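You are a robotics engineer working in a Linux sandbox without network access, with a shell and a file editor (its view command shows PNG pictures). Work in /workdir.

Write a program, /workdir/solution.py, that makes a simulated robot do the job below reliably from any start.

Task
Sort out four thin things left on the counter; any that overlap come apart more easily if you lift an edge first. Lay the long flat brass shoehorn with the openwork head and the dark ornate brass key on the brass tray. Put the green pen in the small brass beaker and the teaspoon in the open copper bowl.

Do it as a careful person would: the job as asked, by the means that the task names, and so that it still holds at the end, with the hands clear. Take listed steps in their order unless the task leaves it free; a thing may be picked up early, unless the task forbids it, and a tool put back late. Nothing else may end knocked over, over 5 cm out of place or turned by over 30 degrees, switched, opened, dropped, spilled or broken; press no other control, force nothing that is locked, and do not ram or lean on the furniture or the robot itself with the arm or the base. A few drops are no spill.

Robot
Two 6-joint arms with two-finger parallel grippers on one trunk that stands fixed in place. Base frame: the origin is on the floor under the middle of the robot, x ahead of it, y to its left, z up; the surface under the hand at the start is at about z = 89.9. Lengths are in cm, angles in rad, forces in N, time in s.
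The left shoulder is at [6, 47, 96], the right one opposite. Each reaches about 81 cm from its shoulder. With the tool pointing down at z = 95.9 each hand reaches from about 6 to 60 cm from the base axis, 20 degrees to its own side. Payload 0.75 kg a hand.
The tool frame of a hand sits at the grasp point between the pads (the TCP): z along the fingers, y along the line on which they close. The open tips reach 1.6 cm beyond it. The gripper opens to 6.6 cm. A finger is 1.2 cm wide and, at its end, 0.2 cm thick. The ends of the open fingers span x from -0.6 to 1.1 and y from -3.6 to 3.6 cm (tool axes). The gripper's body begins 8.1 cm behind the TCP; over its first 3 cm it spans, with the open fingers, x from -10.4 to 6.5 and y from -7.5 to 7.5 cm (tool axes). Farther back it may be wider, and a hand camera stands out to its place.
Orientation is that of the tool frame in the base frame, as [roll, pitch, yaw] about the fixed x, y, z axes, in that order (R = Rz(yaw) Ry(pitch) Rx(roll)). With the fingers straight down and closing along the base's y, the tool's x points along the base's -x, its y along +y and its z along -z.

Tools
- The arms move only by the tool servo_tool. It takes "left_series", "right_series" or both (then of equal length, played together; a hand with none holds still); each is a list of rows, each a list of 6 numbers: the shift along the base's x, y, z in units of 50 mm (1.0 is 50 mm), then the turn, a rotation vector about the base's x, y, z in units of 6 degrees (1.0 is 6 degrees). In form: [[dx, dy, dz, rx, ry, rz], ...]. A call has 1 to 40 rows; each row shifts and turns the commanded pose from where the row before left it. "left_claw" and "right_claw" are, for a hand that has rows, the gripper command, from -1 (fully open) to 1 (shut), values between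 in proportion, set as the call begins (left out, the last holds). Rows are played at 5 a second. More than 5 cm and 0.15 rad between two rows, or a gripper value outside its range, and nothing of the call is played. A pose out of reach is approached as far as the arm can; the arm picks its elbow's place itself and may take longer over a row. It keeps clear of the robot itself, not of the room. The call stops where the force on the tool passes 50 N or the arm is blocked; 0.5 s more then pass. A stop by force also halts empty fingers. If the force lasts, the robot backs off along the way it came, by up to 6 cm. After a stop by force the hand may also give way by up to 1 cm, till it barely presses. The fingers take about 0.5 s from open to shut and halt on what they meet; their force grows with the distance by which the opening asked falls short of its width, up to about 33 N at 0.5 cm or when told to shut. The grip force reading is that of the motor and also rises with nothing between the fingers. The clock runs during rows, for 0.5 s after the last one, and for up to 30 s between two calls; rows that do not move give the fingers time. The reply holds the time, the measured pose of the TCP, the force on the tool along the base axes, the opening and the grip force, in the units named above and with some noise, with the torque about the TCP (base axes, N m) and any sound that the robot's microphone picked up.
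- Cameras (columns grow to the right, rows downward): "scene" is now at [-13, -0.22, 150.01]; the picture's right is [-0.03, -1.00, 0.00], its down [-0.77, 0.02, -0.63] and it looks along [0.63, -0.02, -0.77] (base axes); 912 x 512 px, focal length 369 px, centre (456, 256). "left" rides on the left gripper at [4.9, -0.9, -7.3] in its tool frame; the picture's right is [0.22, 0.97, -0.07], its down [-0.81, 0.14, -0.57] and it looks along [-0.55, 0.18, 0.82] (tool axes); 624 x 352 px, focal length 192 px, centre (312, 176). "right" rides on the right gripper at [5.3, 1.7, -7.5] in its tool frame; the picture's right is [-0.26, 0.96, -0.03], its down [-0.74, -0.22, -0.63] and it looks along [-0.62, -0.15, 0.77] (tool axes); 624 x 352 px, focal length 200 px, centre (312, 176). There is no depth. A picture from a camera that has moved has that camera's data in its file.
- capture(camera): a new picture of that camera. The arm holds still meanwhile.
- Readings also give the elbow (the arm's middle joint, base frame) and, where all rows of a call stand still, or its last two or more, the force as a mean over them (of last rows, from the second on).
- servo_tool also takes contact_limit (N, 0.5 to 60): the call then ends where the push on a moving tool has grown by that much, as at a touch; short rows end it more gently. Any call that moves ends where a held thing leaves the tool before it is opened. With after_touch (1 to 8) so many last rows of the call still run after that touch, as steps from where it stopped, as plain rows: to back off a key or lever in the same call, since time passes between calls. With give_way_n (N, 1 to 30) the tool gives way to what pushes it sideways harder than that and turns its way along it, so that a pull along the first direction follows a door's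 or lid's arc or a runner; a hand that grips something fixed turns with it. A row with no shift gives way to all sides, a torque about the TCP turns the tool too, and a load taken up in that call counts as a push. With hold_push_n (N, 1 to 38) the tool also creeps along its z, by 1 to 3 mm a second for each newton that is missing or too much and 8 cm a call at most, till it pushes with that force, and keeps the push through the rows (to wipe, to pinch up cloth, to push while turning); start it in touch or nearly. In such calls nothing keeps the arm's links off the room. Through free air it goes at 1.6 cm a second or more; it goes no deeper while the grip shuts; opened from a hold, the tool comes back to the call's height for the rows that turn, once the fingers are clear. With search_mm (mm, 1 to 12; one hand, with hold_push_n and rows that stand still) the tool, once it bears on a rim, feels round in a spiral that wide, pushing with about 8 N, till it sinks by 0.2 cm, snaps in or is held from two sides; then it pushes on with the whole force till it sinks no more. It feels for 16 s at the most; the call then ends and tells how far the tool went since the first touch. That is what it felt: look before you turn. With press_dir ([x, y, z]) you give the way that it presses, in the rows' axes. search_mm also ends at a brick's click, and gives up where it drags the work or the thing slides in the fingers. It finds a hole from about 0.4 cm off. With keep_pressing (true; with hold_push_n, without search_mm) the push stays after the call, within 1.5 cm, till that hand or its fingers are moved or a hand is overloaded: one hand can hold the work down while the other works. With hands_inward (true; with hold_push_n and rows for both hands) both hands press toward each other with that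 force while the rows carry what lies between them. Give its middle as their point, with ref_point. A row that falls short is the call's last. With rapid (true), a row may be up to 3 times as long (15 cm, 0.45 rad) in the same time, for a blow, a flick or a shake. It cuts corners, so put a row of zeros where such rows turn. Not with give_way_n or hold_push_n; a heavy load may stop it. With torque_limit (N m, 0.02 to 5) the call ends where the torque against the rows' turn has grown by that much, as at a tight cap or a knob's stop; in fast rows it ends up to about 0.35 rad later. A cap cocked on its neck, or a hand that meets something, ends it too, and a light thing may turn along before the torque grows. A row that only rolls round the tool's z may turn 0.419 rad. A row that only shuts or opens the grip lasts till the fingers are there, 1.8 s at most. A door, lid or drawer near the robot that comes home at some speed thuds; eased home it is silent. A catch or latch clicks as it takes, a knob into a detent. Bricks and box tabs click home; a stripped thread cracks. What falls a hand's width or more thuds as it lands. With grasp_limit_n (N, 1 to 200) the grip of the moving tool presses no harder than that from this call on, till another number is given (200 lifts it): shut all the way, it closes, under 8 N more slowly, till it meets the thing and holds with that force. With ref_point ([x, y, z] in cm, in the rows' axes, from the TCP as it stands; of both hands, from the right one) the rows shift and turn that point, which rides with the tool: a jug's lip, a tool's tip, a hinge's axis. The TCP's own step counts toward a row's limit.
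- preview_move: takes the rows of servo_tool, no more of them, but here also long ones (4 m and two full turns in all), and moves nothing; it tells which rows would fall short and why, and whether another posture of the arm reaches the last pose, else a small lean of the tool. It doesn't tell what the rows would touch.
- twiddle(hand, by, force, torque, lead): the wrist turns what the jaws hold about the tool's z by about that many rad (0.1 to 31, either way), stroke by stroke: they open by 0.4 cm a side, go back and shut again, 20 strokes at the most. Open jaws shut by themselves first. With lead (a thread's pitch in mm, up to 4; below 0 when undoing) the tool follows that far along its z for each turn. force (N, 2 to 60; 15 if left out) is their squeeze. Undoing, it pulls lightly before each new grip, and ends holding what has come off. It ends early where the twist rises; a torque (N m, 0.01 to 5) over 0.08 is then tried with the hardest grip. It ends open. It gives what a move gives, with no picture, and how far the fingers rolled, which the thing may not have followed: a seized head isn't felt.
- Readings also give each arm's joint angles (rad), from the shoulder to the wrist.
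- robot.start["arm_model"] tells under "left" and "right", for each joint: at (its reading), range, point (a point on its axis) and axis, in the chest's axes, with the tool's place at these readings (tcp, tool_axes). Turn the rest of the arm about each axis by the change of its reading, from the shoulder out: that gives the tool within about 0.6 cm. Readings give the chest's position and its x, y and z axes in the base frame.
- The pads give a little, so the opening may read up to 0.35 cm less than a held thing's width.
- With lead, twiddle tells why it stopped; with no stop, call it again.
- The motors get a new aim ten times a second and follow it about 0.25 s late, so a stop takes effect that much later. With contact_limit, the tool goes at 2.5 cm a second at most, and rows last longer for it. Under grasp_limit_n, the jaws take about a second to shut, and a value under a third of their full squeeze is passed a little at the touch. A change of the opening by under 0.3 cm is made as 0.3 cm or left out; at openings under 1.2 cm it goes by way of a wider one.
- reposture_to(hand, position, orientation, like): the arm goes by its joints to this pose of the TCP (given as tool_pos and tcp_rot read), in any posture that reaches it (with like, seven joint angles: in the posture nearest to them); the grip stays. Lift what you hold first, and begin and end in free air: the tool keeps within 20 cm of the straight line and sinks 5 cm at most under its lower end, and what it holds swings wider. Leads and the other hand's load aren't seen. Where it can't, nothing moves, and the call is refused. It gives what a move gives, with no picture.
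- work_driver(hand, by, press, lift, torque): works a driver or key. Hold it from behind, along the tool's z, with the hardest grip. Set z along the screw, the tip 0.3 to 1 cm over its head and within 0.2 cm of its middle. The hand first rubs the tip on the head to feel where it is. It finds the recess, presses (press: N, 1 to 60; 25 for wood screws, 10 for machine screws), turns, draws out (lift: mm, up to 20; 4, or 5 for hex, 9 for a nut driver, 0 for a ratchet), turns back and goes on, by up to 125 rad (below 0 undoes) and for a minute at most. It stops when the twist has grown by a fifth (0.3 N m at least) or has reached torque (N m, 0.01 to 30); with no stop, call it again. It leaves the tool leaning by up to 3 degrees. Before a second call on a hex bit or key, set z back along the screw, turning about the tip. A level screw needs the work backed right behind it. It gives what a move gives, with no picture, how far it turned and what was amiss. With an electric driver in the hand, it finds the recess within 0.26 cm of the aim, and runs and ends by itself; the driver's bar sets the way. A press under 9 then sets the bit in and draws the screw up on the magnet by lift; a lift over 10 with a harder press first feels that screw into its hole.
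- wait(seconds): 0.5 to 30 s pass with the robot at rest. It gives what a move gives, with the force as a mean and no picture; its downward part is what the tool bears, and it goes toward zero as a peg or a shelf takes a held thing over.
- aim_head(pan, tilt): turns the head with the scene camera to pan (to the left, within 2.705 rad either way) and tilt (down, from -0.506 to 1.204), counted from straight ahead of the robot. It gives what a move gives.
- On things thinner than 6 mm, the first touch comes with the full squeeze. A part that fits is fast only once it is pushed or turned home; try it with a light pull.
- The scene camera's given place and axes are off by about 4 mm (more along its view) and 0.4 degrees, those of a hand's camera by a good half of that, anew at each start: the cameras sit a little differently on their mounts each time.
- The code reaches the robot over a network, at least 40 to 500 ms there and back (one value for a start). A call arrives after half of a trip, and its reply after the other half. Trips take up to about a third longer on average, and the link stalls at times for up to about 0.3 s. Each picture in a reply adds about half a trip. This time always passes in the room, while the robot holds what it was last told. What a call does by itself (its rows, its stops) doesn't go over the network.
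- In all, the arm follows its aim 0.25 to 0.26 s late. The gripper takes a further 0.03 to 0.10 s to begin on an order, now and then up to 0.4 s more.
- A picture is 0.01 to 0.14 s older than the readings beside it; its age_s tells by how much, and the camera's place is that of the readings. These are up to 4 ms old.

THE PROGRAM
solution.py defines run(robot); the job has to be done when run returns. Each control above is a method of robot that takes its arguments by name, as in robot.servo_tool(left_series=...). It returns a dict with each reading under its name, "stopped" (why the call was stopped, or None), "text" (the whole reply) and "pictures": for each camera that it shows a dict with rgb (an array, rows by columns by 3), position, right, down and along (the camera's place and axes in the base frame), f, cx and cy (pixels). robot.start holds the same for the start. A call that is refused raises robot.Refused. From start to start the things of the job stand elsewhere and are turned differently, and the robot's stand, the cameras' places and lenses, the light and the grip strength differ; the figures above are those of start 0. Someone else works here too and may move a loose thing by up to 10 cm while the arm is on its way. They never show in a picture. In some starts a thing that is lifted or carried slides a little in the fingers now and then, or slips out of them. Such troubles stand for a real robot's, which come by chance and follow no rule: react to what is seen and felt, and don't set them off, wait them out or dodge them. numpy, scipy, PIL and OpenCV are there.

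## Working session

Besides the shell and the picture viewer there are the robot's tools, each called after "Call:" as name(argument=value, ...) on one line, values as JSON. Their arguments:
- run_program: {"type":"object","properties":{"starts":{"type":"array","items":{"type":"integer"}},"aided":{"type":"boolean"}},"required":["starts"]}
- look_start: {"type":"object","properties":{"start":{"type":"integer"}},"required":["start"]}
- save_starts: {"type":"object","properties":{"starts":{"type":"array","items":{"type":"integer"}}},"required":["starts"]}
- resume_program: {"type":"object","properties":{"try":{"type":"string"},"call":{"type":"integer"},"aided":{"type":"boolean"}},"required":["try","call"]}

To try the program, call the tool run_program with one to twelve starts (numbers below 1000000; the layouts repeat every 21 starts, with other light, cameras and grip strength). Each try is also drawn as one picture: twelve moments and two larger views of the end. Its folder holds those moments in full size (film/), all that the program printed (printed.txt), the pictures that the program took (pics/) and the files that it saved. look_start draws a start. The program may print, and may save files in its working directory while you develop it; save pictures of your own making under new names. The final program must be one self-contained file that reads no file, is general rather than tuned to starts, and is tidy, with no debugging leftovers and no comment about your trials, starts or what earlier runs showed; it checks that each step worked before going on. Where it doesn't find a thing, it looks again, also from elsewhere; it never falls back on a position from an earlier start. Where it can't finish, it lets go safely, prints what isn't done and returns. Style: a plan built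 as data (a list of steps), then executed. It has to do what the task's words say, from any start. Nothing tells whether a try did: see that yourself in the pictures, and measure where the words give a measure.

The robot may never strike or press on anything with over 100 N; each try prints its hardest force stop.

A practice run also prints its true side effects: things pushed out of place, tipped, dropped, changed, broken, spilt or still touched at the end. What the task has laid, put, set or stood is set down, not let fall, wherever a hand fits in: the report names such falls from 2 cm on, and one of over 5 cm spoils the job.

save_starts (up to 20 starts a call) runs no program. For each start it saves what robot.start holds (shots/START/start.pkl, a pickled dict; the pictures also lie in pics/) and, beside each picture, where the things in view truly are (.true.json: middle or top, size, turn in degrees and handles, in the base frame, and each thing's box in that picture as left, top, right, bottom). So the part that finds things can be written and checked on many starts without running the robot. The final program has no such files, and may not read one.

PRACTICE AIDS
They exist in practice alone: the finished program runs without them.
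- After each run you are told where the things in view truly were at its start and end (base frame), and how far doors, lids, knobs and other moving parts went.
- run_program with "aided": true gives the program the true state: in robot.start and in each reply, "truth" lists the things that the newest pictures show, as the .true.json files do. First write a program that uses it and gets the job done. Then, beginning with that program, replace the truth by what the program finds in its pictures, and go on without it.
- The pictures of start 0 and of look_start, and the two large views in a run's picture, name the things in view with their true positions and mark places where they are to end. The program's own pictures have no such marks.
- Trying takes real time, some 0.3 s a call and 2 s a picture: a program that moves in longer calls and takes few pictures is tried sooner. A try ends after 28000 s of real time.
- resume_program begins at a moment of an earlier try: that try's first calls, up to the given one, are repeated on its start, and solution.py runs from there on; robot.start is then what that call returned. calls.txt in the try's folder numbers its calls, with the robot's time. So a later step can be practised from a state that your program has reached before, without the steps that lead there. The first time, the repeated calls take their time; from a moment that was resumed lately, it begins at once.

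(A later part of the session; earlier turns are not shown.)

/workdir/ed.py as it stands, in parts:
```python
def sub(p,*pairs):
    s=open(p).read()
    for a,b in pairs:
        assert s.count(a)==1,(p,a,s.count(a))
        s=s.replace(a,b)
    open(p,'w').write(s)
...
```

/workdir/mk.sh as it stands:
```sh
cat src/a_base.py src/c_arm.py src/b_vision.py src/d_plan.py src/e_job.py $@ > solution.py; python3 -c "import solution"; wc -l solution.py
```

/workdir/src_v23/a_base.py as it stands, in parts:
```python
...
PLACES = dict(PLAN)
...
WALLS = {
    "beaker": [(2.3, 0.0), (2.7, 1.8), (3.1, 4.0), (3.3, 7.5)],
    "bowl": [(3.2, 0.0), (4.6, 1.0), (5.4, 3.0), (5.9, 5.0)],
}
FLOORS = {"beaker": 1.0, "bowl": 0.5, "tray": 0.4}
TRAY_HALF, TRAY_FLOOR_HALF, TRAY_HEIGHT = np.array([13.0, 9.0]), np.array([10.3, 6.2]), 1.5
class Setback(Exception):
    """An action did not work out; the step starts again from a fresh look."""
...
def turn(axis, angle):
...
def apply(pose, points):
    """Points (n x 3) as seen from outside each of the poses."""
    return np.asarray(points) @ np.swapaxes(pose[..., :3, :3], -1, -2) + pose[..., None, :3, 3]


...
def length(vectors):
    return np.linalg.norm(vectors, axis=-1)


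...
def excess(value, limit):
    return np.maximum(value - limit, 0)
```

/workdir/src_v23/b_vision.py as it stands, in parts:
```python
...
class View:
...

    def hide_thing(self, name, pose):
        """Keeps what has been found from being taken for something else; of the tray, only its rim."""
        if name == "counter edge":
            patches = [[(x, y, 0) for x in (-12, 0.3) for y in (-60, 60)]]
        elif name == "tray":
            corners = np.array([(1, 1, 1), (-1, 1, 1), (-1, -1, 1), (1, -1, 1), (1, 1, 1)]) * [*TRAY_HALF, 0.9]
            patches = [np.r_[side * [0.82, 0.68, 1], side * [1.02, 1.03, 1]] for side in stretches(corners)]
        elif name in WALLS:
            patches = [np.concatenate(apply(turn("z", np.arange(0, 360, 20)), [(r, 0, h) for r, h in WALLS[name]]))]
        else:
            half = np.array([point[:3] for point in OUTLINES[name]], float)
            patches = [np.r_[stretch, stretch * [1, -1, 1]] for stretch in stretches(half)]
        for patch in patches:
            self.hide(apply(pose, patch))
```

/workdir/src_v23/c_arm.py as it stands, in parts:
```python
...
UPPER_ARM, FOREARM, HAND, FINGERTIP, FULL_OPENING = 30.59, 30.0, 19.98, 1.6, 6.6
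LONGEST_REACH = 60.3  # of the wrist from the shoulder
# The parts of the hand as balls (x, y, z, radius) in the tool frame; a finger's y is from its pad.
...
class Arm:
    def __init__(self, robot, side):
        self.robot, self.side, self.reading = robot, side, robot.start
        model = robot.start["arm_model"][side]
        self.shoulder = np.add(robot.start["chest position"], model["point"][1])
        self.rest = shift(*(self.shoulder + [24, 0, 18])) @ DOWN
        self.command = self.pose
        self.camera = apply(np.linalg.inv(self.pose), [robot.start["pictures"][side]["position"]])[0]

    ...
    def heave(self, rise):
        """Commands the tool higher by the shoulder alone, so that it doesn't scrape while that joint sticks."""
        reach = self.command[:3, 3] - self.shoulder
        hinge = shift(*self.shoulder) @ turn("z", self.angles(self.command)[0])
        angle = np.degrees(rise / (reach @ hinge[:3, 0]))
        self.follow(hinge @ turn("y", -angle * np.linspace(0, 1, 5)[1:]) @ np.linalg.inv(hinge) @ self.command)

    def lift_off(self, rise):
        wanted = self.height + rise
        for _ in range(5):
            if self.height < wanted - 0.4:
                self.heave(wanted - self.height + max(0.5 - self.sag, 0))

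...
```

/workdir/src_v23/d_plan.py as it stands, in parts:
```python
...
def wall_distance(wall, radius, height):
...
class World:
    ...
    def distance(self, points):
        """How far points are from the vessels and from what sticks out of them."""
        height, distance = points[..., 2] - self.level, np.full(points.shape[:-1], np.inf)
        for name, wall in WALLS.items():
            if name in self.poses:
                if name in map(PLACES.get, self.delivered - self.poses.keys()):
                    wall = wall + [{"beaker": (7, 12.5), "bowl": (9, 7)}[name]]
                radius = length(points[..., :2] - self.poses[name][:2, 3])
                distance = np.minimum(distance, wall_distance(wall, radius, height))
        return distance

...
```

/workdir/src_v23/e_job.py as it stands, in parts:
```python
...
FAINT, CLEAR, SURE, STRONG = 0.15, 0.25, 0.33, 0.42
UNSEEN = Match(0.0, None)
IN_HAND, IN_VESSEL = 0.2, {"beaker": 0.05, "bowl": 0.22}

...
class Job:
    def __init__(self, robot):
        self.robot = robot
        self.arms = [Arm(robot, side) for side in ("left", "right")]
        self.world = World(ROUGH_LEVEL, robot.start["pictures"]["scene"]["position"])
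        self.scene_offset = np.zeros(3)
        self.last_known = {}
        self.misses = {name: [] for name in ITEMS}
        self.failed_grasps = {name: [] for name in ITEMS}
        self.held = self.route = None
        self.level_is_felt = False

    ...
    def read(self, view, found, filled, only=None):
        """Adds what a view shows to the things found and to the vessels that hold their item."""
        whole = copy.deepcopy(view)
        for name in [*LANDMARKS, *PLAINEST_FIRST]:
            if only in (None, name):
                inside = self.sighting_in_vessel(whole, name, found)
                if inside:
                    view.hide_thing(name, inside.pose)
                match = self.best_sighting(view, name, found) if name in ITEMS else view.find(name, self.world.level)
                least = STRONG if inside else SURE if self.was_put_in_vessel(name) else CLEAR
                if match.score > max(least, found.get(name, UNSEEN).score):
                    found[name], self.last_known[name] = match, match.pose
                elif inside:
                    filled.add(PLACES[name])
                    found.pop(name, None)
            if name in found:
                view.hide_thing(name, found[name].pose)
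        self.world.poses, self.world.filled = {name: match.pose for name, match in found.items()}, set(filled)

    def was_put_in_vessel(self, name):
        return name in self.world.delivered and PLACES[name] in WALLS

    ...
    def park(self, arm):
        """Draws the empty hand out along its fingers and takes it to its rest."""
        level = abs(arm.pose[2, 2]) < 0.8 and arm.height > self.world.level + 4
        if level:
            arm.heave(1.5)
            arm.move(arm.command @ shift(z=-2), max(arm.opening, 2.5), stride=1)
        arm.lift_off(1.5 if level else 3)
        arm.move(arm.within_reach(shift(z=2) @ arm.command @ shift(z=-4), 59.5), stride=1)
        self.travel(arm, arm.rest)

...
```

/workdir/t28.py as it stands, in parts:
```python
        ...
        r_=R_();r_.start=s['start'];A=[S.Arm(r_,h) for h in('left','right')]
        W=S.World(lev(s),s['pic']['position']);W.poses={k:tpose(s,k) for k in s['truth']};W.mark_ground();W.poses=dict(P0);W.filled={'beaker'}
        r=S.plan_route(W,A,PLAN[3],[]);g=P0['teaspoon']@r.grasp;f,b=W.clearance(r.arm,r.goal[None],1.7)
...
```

View /workdir/tmp/z.png

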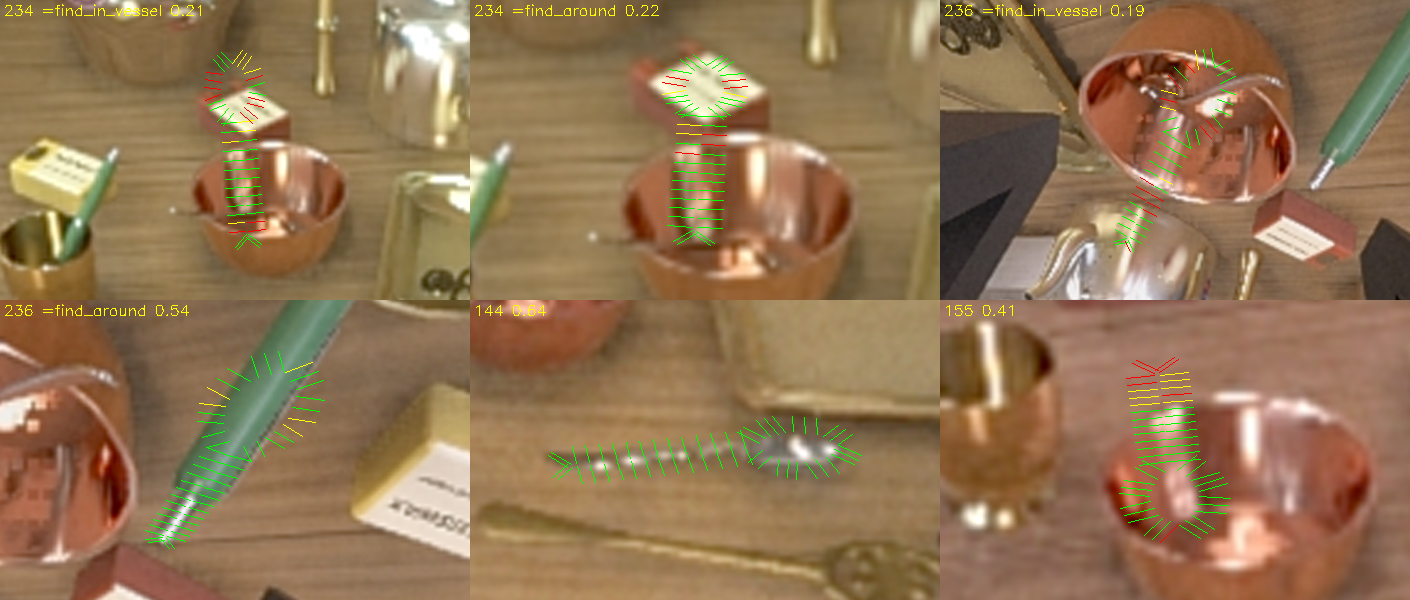

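```bash
cd /workdir; cat > e.py <<'EOF'
from ed import *
sub('src/a_base.py',('''FLOORS = {''','''FULL_WALLS = {"beaker": WALLS["beaker"] + [(7, 12.5)], "bowl": WALLS["bowl"] + [(9, 7)]}  # round what sticks out
FLOORS = {'''))
sub('src/d_plan.py',('''        for name, wall in WALLS.items():
            if name in self.poses:
                if name in map(PLACES.get, self.delivered - self.poses.keys()):
                    wall = wall + [{"beaker": (7, 12.5), "bowl": (9, 7)}[name]]
                radius = length(points[..., :2] - self.poses[name][:2, 3])
                distance = np.minimum(distance, wall_distance(wall, radius, height))
''','''        full = {PLACES[item] for item in self.delivered - self.poses.keys()}
        for name in WALLS.keys() & self.poses.keys():
            wall = (FULL_WALLS if name in full else WALLS)[name]
            radius = length(points[..., :2] - self.poses[name][:2, 3])
            distance = np.minimum(distance, wall_distance(wall, radius, height))
'''))
sub('src/b_vision.py',('def hide_thing(self, name, pose):','def hide_thing(self, name, pose, full=False):'),
('''            patches = [np.concatenate(apply(turn("z", np.arange(0, 360, 20)), [(r, 0, h) for r, h in WALLS[name]]))]
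''','''            wall = [(radius, 0, height) for radius, height in (FULL_WALLS if full else WALLS)[name]]
            patches = [np.concatenate(apply(turn("z", np.arange(0, 360, 20)), wall))]
'''))
sub('src/e_job.py',('''                least = STRONG if inside else SURE if self.was_put_in_vessel(name) else CLEAR
                if match.score > max(least, found''','''                if match.score > max(STRONG if self.was_put_in_vessel(name) else CLEAR, found'''),
('view.hide_thing(name, found[name].pose)','view.hide_thing(name, found[name].pose, name in filled)'),
('"bowl": 0.22','"bowl": 0.2'),
('''        self.arms = [Arm(robot, side) for side in ("left", "right")]
''','''        left, right = self.arms = Arm(robot, "left"), Arm(robot, "right")
        left.other, right.other = right, left
'''),
('            arm.heave(1.5)\n','            arm.lift_off(0.6)\n'))
sub('src/c_arm.py',('''self.robot, self.side, self.reading = robot, side, robot.start''','''self.robot, self.side, self.reading, self.other = robot, side, robot.start, None'''),
('''            shortfall = max(map(float, re.findall(r"short by ([\\d.]+) cm", self.reading["text"])), default=0)
            if self.reading["stopped"] or shortfall > 0.5:
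                self.command = self.pose
                raise Setback(self.reading["stopped"] or "a pose was out of reach")
''','''            if self.reading["stopped"]:
                self.other.reading = self.reading
                self.command, self.other.command = self.pose, self.other.pose
                raise Setback(self.reading["stopped"])
            if any(float(way) > 0.5 for way in re.findall(r"short by ([\\d.]+) cm", self.reading["text"])):
                self.command = self.pose
                raise Setback("a pose was out of reach")
'''),('LONGEST_REACH = 60.3','LONGEST_REACH = 60.1'))
s=open('t28.py').read()
i=s.index("T=(");j=s.index('M=[')
s=s[:i]+"""T=('((tilt - 36) / 10) ** 2','((tilt - 36) / 12) ** 2');Z=('np.hypot(1.8 * np.sin(np.radians(tilt)), 0.5 *','np.hypot(2.1 * np.sin(np.radians(tilt)), 0.7 *');F=('excess(1.6, fingers) / 0.6','excess(1.6, fingers) / 0.45')
V=[[],[T,Z],[T,Z,F]]
"""+s[j:].replace("W.filled={'beaker'}","W.delivered={'pen'}")
open('t28.py','w').write(s)
EOF
python3 e.py; python3 t28.py | cut -c1-200; grep -c "" /dev/null; python3 - <<'E'
from dev import *
for d in sorted(glob.glob('runs/01[2-5]_*')+glob.glob('runs/02*_*')):
    try: L=pickle.load(open(d+'/log.pkl','rb'))
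    except Exception: continue
    m=[re.findall(r'\(row \d+: (.*?)\)',r['text']) for n,k,r in L if n=='servo_tool' and 'reach' in r['text']]
    if m: print(d,len(m),m[:2])
E
```

```text
  0 | r>bo  4.1 g+0 l +7 c +7 s-1 t42 r +0 h1.0 f1.3 b2.3 | r>bo  3.5 g+0 l -7 c -7 s+1 t48 r +0 h1.8 f1.3 b1.7 | r>bo  3.6 g+0 l -7 c -7 s+1 t48 r +0 h1.8 f1.3 b1.7
  1 | r>bo 14.1 g+0 l -7 c-14 s+1 t60 r-15 h2.4 f0.8 b1.2 | r>bo 10.6 g+0 l -7 c-14 s+1 t60 r-15 h2.6 f1.1 b1.5 | r>bo 11.2 g+0 l -7 c-14 s+1 t60 r-15 h2.6 f1.1 b1.5
  2 | l>bo  5.7 g+0 l+20 c-14 s+1 t42 r+15 h1.0 f1.4 b2.7 | l>bo  5.0 g+0 l+14 c-14 s+1 t48 r+15 h1.8 f1.5 b3.0 | l>bo  5.1 g+0 l+14 c-14 s+1 t48 r+15 h1.8 f1.5 b3.0
  3 | r>bo  7.9 g+0 l-14 c-14 s+1 t48 r-15 h1.5 f0.9 b1.4 | r>bo  6.2 g+0 l-14 c-14 s+1 t48 r-15 h1.8 f1.1 b1.6 | r>bo  6.7 g+0 l-14 c-14 s+1 t48 r-15 h1.8 f1.1 b1.6
  4 | r>bo  6.7 g+0 l -7 c-14 s+1 t54 r-15 h2.0 f1.1 b2.2 | r>bo  5.2 g+0 l -7 c-14 s+1 t54 r-15 h2.2 f1.3 b2.2 | r>bo  5.4 g+0 l -7 c-14 s+1 t54 r-15 h2.2 f1.3 b2.2
  5 | r>bo  7.1 g+0 l-14 c-14 s+1 t42 r-15 h1.0 f1.3 b1.1 | r>bo  6.2 g+0 l-14 c-14 s+1 t48 r-15 h1.8 f1.1 b1.6 | r>bo  6.7 g+0 l-14 c-14 s+1 t48 r-15 h1.8 f1.1 b1.6
  6 | l>bo 11.4 g-2 l+35 c -7 s+1 t48 r+60 h1.6 f1.2 b1.7 | r>bo  9.6 g+0 l -7 c-21 s+1 t54 r-30 h2.2 f1.1 b2.3 | r>bo 10.2 g+0 l -7 c-21 s+1 t54 r-30 h2.2 f1.1 b2.3
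  7 | l>bo  6.3 g-2 l+21 c -7 s+1 t48 r-60 h1.6 f1.5 b2.5 | l>bo  5.8 g-2 l+21 c -7 s+1 t48 r-60 h1.9 f1.7 b2.4 | l>bo  5.8 g-2 l+21 c -7 s+1 t48 r-60 h1.9 f1.7 b2.4
  8 | r>bo  2.4 g+0 l +7 c +7 s-1 t42 r +0 h1.0 f1.3 b2.3 | r>bo  2.0 g+0 l +7 c +7 s-1 t42 r +0 h1.3 f1.5 b2.5 | r>bo  2.1 g+0 l +7 c +7 s-1 t42 r +0 h1.3 f1.5 b2.5
  9 | l>bo  3.3 g+0 l +7 c-14 s+1 t42 r +0 h1.0 f1.8 b2.6 | l>bo  3.2 g+0 l +7 c-14 s+1 t42 r +0 h1.3 f2.0 b2.8 | l>bo  3.4 g+0 l +7 c-14 s+1 t42 r +0 h1.3 f2.0 b2.8
 10 | l>bo  4.8 g-2 l+14 c -7 s+1 t42 r+30 h1.1 f1.4 b3.7 | l>bo  4.5 g-2 l+14 c-14 s+1 t42 r+30 h1.3 f1.2 b2.6 | l>bo  4.6 g-2 l+14 c -7 s+1 t48 r+30 h1.8 f2.3 b3.0
 11 | r>bo  9.4 g+0 l-14 c-14 s+1 t48 r-15 h1.5 f0.9 b1.6 | r>bo  8.1 g+0 l-14 c-14 s+1 t48 r-15 h1.8 f1.1 b1.6 | r>bo  8.6 g+0 l-14 c-14 s+1 t48 r-15 h1.8 f1.1 b1.6
 12 | r>bo  7.8 g+0 l -7 c-14 s+1 t54 r-15 h2.0 f1.1 b1.8 | r>bo  6.0 g+0 l -7 c-14 s+1 t54 r-15 h2.2 f1.3 b2.0 | r>bo  6.1 g+0 l -7 c-14 s+1 t54 r-15 h2.2 f1.3 b2.0
 13 | l>bo  4.4 g-2 l+21 c -7 s+1 t42 r-45 h1.1 f1.5 b2.4 | l>bo  4.3 g-2 l+21 c -7 s+1 t42 r-45 h1.3 f1.6 b2.3 | l>bo  4.3 g-2 l+21 c -7 s+1 t42 r-45 h1.3 f1.6 b2.3
 14 | l>bo  8.0 g-2 l+35 c -7 s+1 t42 r+45 h1.1 f1.1 b3.1 | r>bo  6.8 g+0 l -7 c-14 s+1 t54 r-15 h2.2 f1.3 b1.9 | r>bo  6.9 g+0 l -7 c-14 s+1 t54 r-15 h2.2 f1.3 b1.9
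 15 | r>bo  5.2 g+0 l -7 c -7 s+1 t48 r +0 h1.5 f1.1 b1.6 | r>bo  4.3 g+0 l -7 c -7 s+1 t48 r +0 h1.8 f1.3 b1.6 | r>bo  4.5 g+0 l -7 c -7 s+1 t48 r +0 h1.8 f1.3 b1.6
 16 | l>bo 15.5 g+0 l+26 c-21 s+1 t48 r+30 h1.5 f0.6 b2.8 | r>bo 13.7 g+0 l-20 c-14 s+1 t48 r-15 h1.8 f0.6 b0.7 | l>bo 14.1 g+0 l-18 c+28 s-1 t60 r+15 h2.6 f1.6 b2.0
 17 | r>bo  2.7 g+0 l +7 c +7 s-1 t42 r +0 h1.0 f1.3 b2.3 | r>bo  2.4 g+0 l +7 c +7 s-1 t42 r +0 h1.3 f1.5 b2.5 | r>bo  2.5 g+0 l +7 c +7 s-1 t42 r +0 h1.3 f1.5 b2.5
 18 | r>bo  3.5 g+0 l +7 c +7 s-1 t42 r +0 h1.0 f1.3 b2.3 | r>bo  2.9 g+0 l -7 c -7 s+1 t48 r +0 h1.8 f1.3 b1.7 | r>bo  3.1 g+0 l -7 c -7 s+1 t48 r +0 h1.8 f1.3 b1.7
 19 | r>bo  5.0 g+0 l -7 c-14 s+1 t48 r-15 h1.5 f1.4 b1.7 | r>bo  4.4 g+0 l -7 c-14 s+1 t48 r-15 h1.8 f1.6 b1.8 | r>bo  4.4 g+0 l -7 c-14 s+1 t48 r-15 h1.8 f1.6 b1.8
185 | r>bo  2.7 g+0 l +7 c +7 s-1 t42 r +0 h1.0 f1.3 b2.3 | r>bo  2.4 g+0 l +7 c +7 s-1 t42 r +0 h1.3 f1.5 b2.5 | r>bo  2.4 g+0 l +7 c +7 s-1 t42 r +0 h1.3 f1.5 b2.5
 24 | r>bo  8.0 g+0 l-14 c-14 s+1 t48 r-15 h1.5 f0.9 b1.3 | r>bo  6.8 g+0 l-14 c-14 s+1 t48 r-15 h1.8 f1.1 b1.3 | r>bo  7.1 g+0 l -7 c-14 s+1 t54 r-15 h2.2 f1.3 b1.9
117 | r>bo  7.3 g+0 l -7 c-14 s+1 t54 r-15 h2.0 f1.1 b2.1 | r>bo  5.9 g+0 l -7 c-14 s+1 t54 r-15 h2.2 f1.3 b2.2 | r>bo  6.0 g+0 l -7 c-14 s+1 t54 r-15 h2.2 f1.3 b2.2
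0
runs/013_start18 1 [['joint 5 at its end (1 is at the shoulder']]
runs/013_start22 1 [['joint 5 at its end (1 is at the shoulder']]
runs/015_start46 1 [['joint 5 at its end (1 is at the shoulder']]
runs/015_start49 1 [['joint 5 at its end (1 is at the shoulder']]
runs/023_start43 1 [['the arm is stretched; short by 0.7 cm and 0.0 rad']]
runs/023_start58 1 [["the arm can't take that pose from this posture; short by 0.0 cm and 0.052 rad"]]
```

```bash
cd /workdir; cat > e.py <<'EOF'
from ed import *
sub('src/d_plan.py',('((tilt - 36) / 10) ** 2','((tilt - 36) / 12) ** 2'),('np.hypot(1.8 * np.sin(np.radians(tilt)), 0.5 *','np.hypot(2.1 * np.sin(np.radians(tilt)), 0.7 *'),('excess(1.6, fingers) / 0.6','excess(1.6, fingers) / 0.45'))
EOF
python3 e.py; timeout 200 python3 mock.py 0 5,stop,slide 12,slip,move | grep -v "Done\|\[move\|force"; sh mk.sh src/z_spy.py; rm -rf src_v24; cp -r src src_v24
```

```text
== start 0 []
  calls 168 inside {'pen': 'beaker', 'teaspoon': 'bowl'} [0.4, -0.2] 4s
== start 5 ['stop', 'slide']
  calls 245 inside {'pen': 'beaker', 'teaspoon': 'bowl'} [0.4, 0.1] 7s
== start 12 ['slip', 'move']
  [slip key]
  calls 241 inside {'pen': 'beaker', 'teaspoon': 'bowl'} [0.4, -2.9] 5s
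1179 solution.py
```

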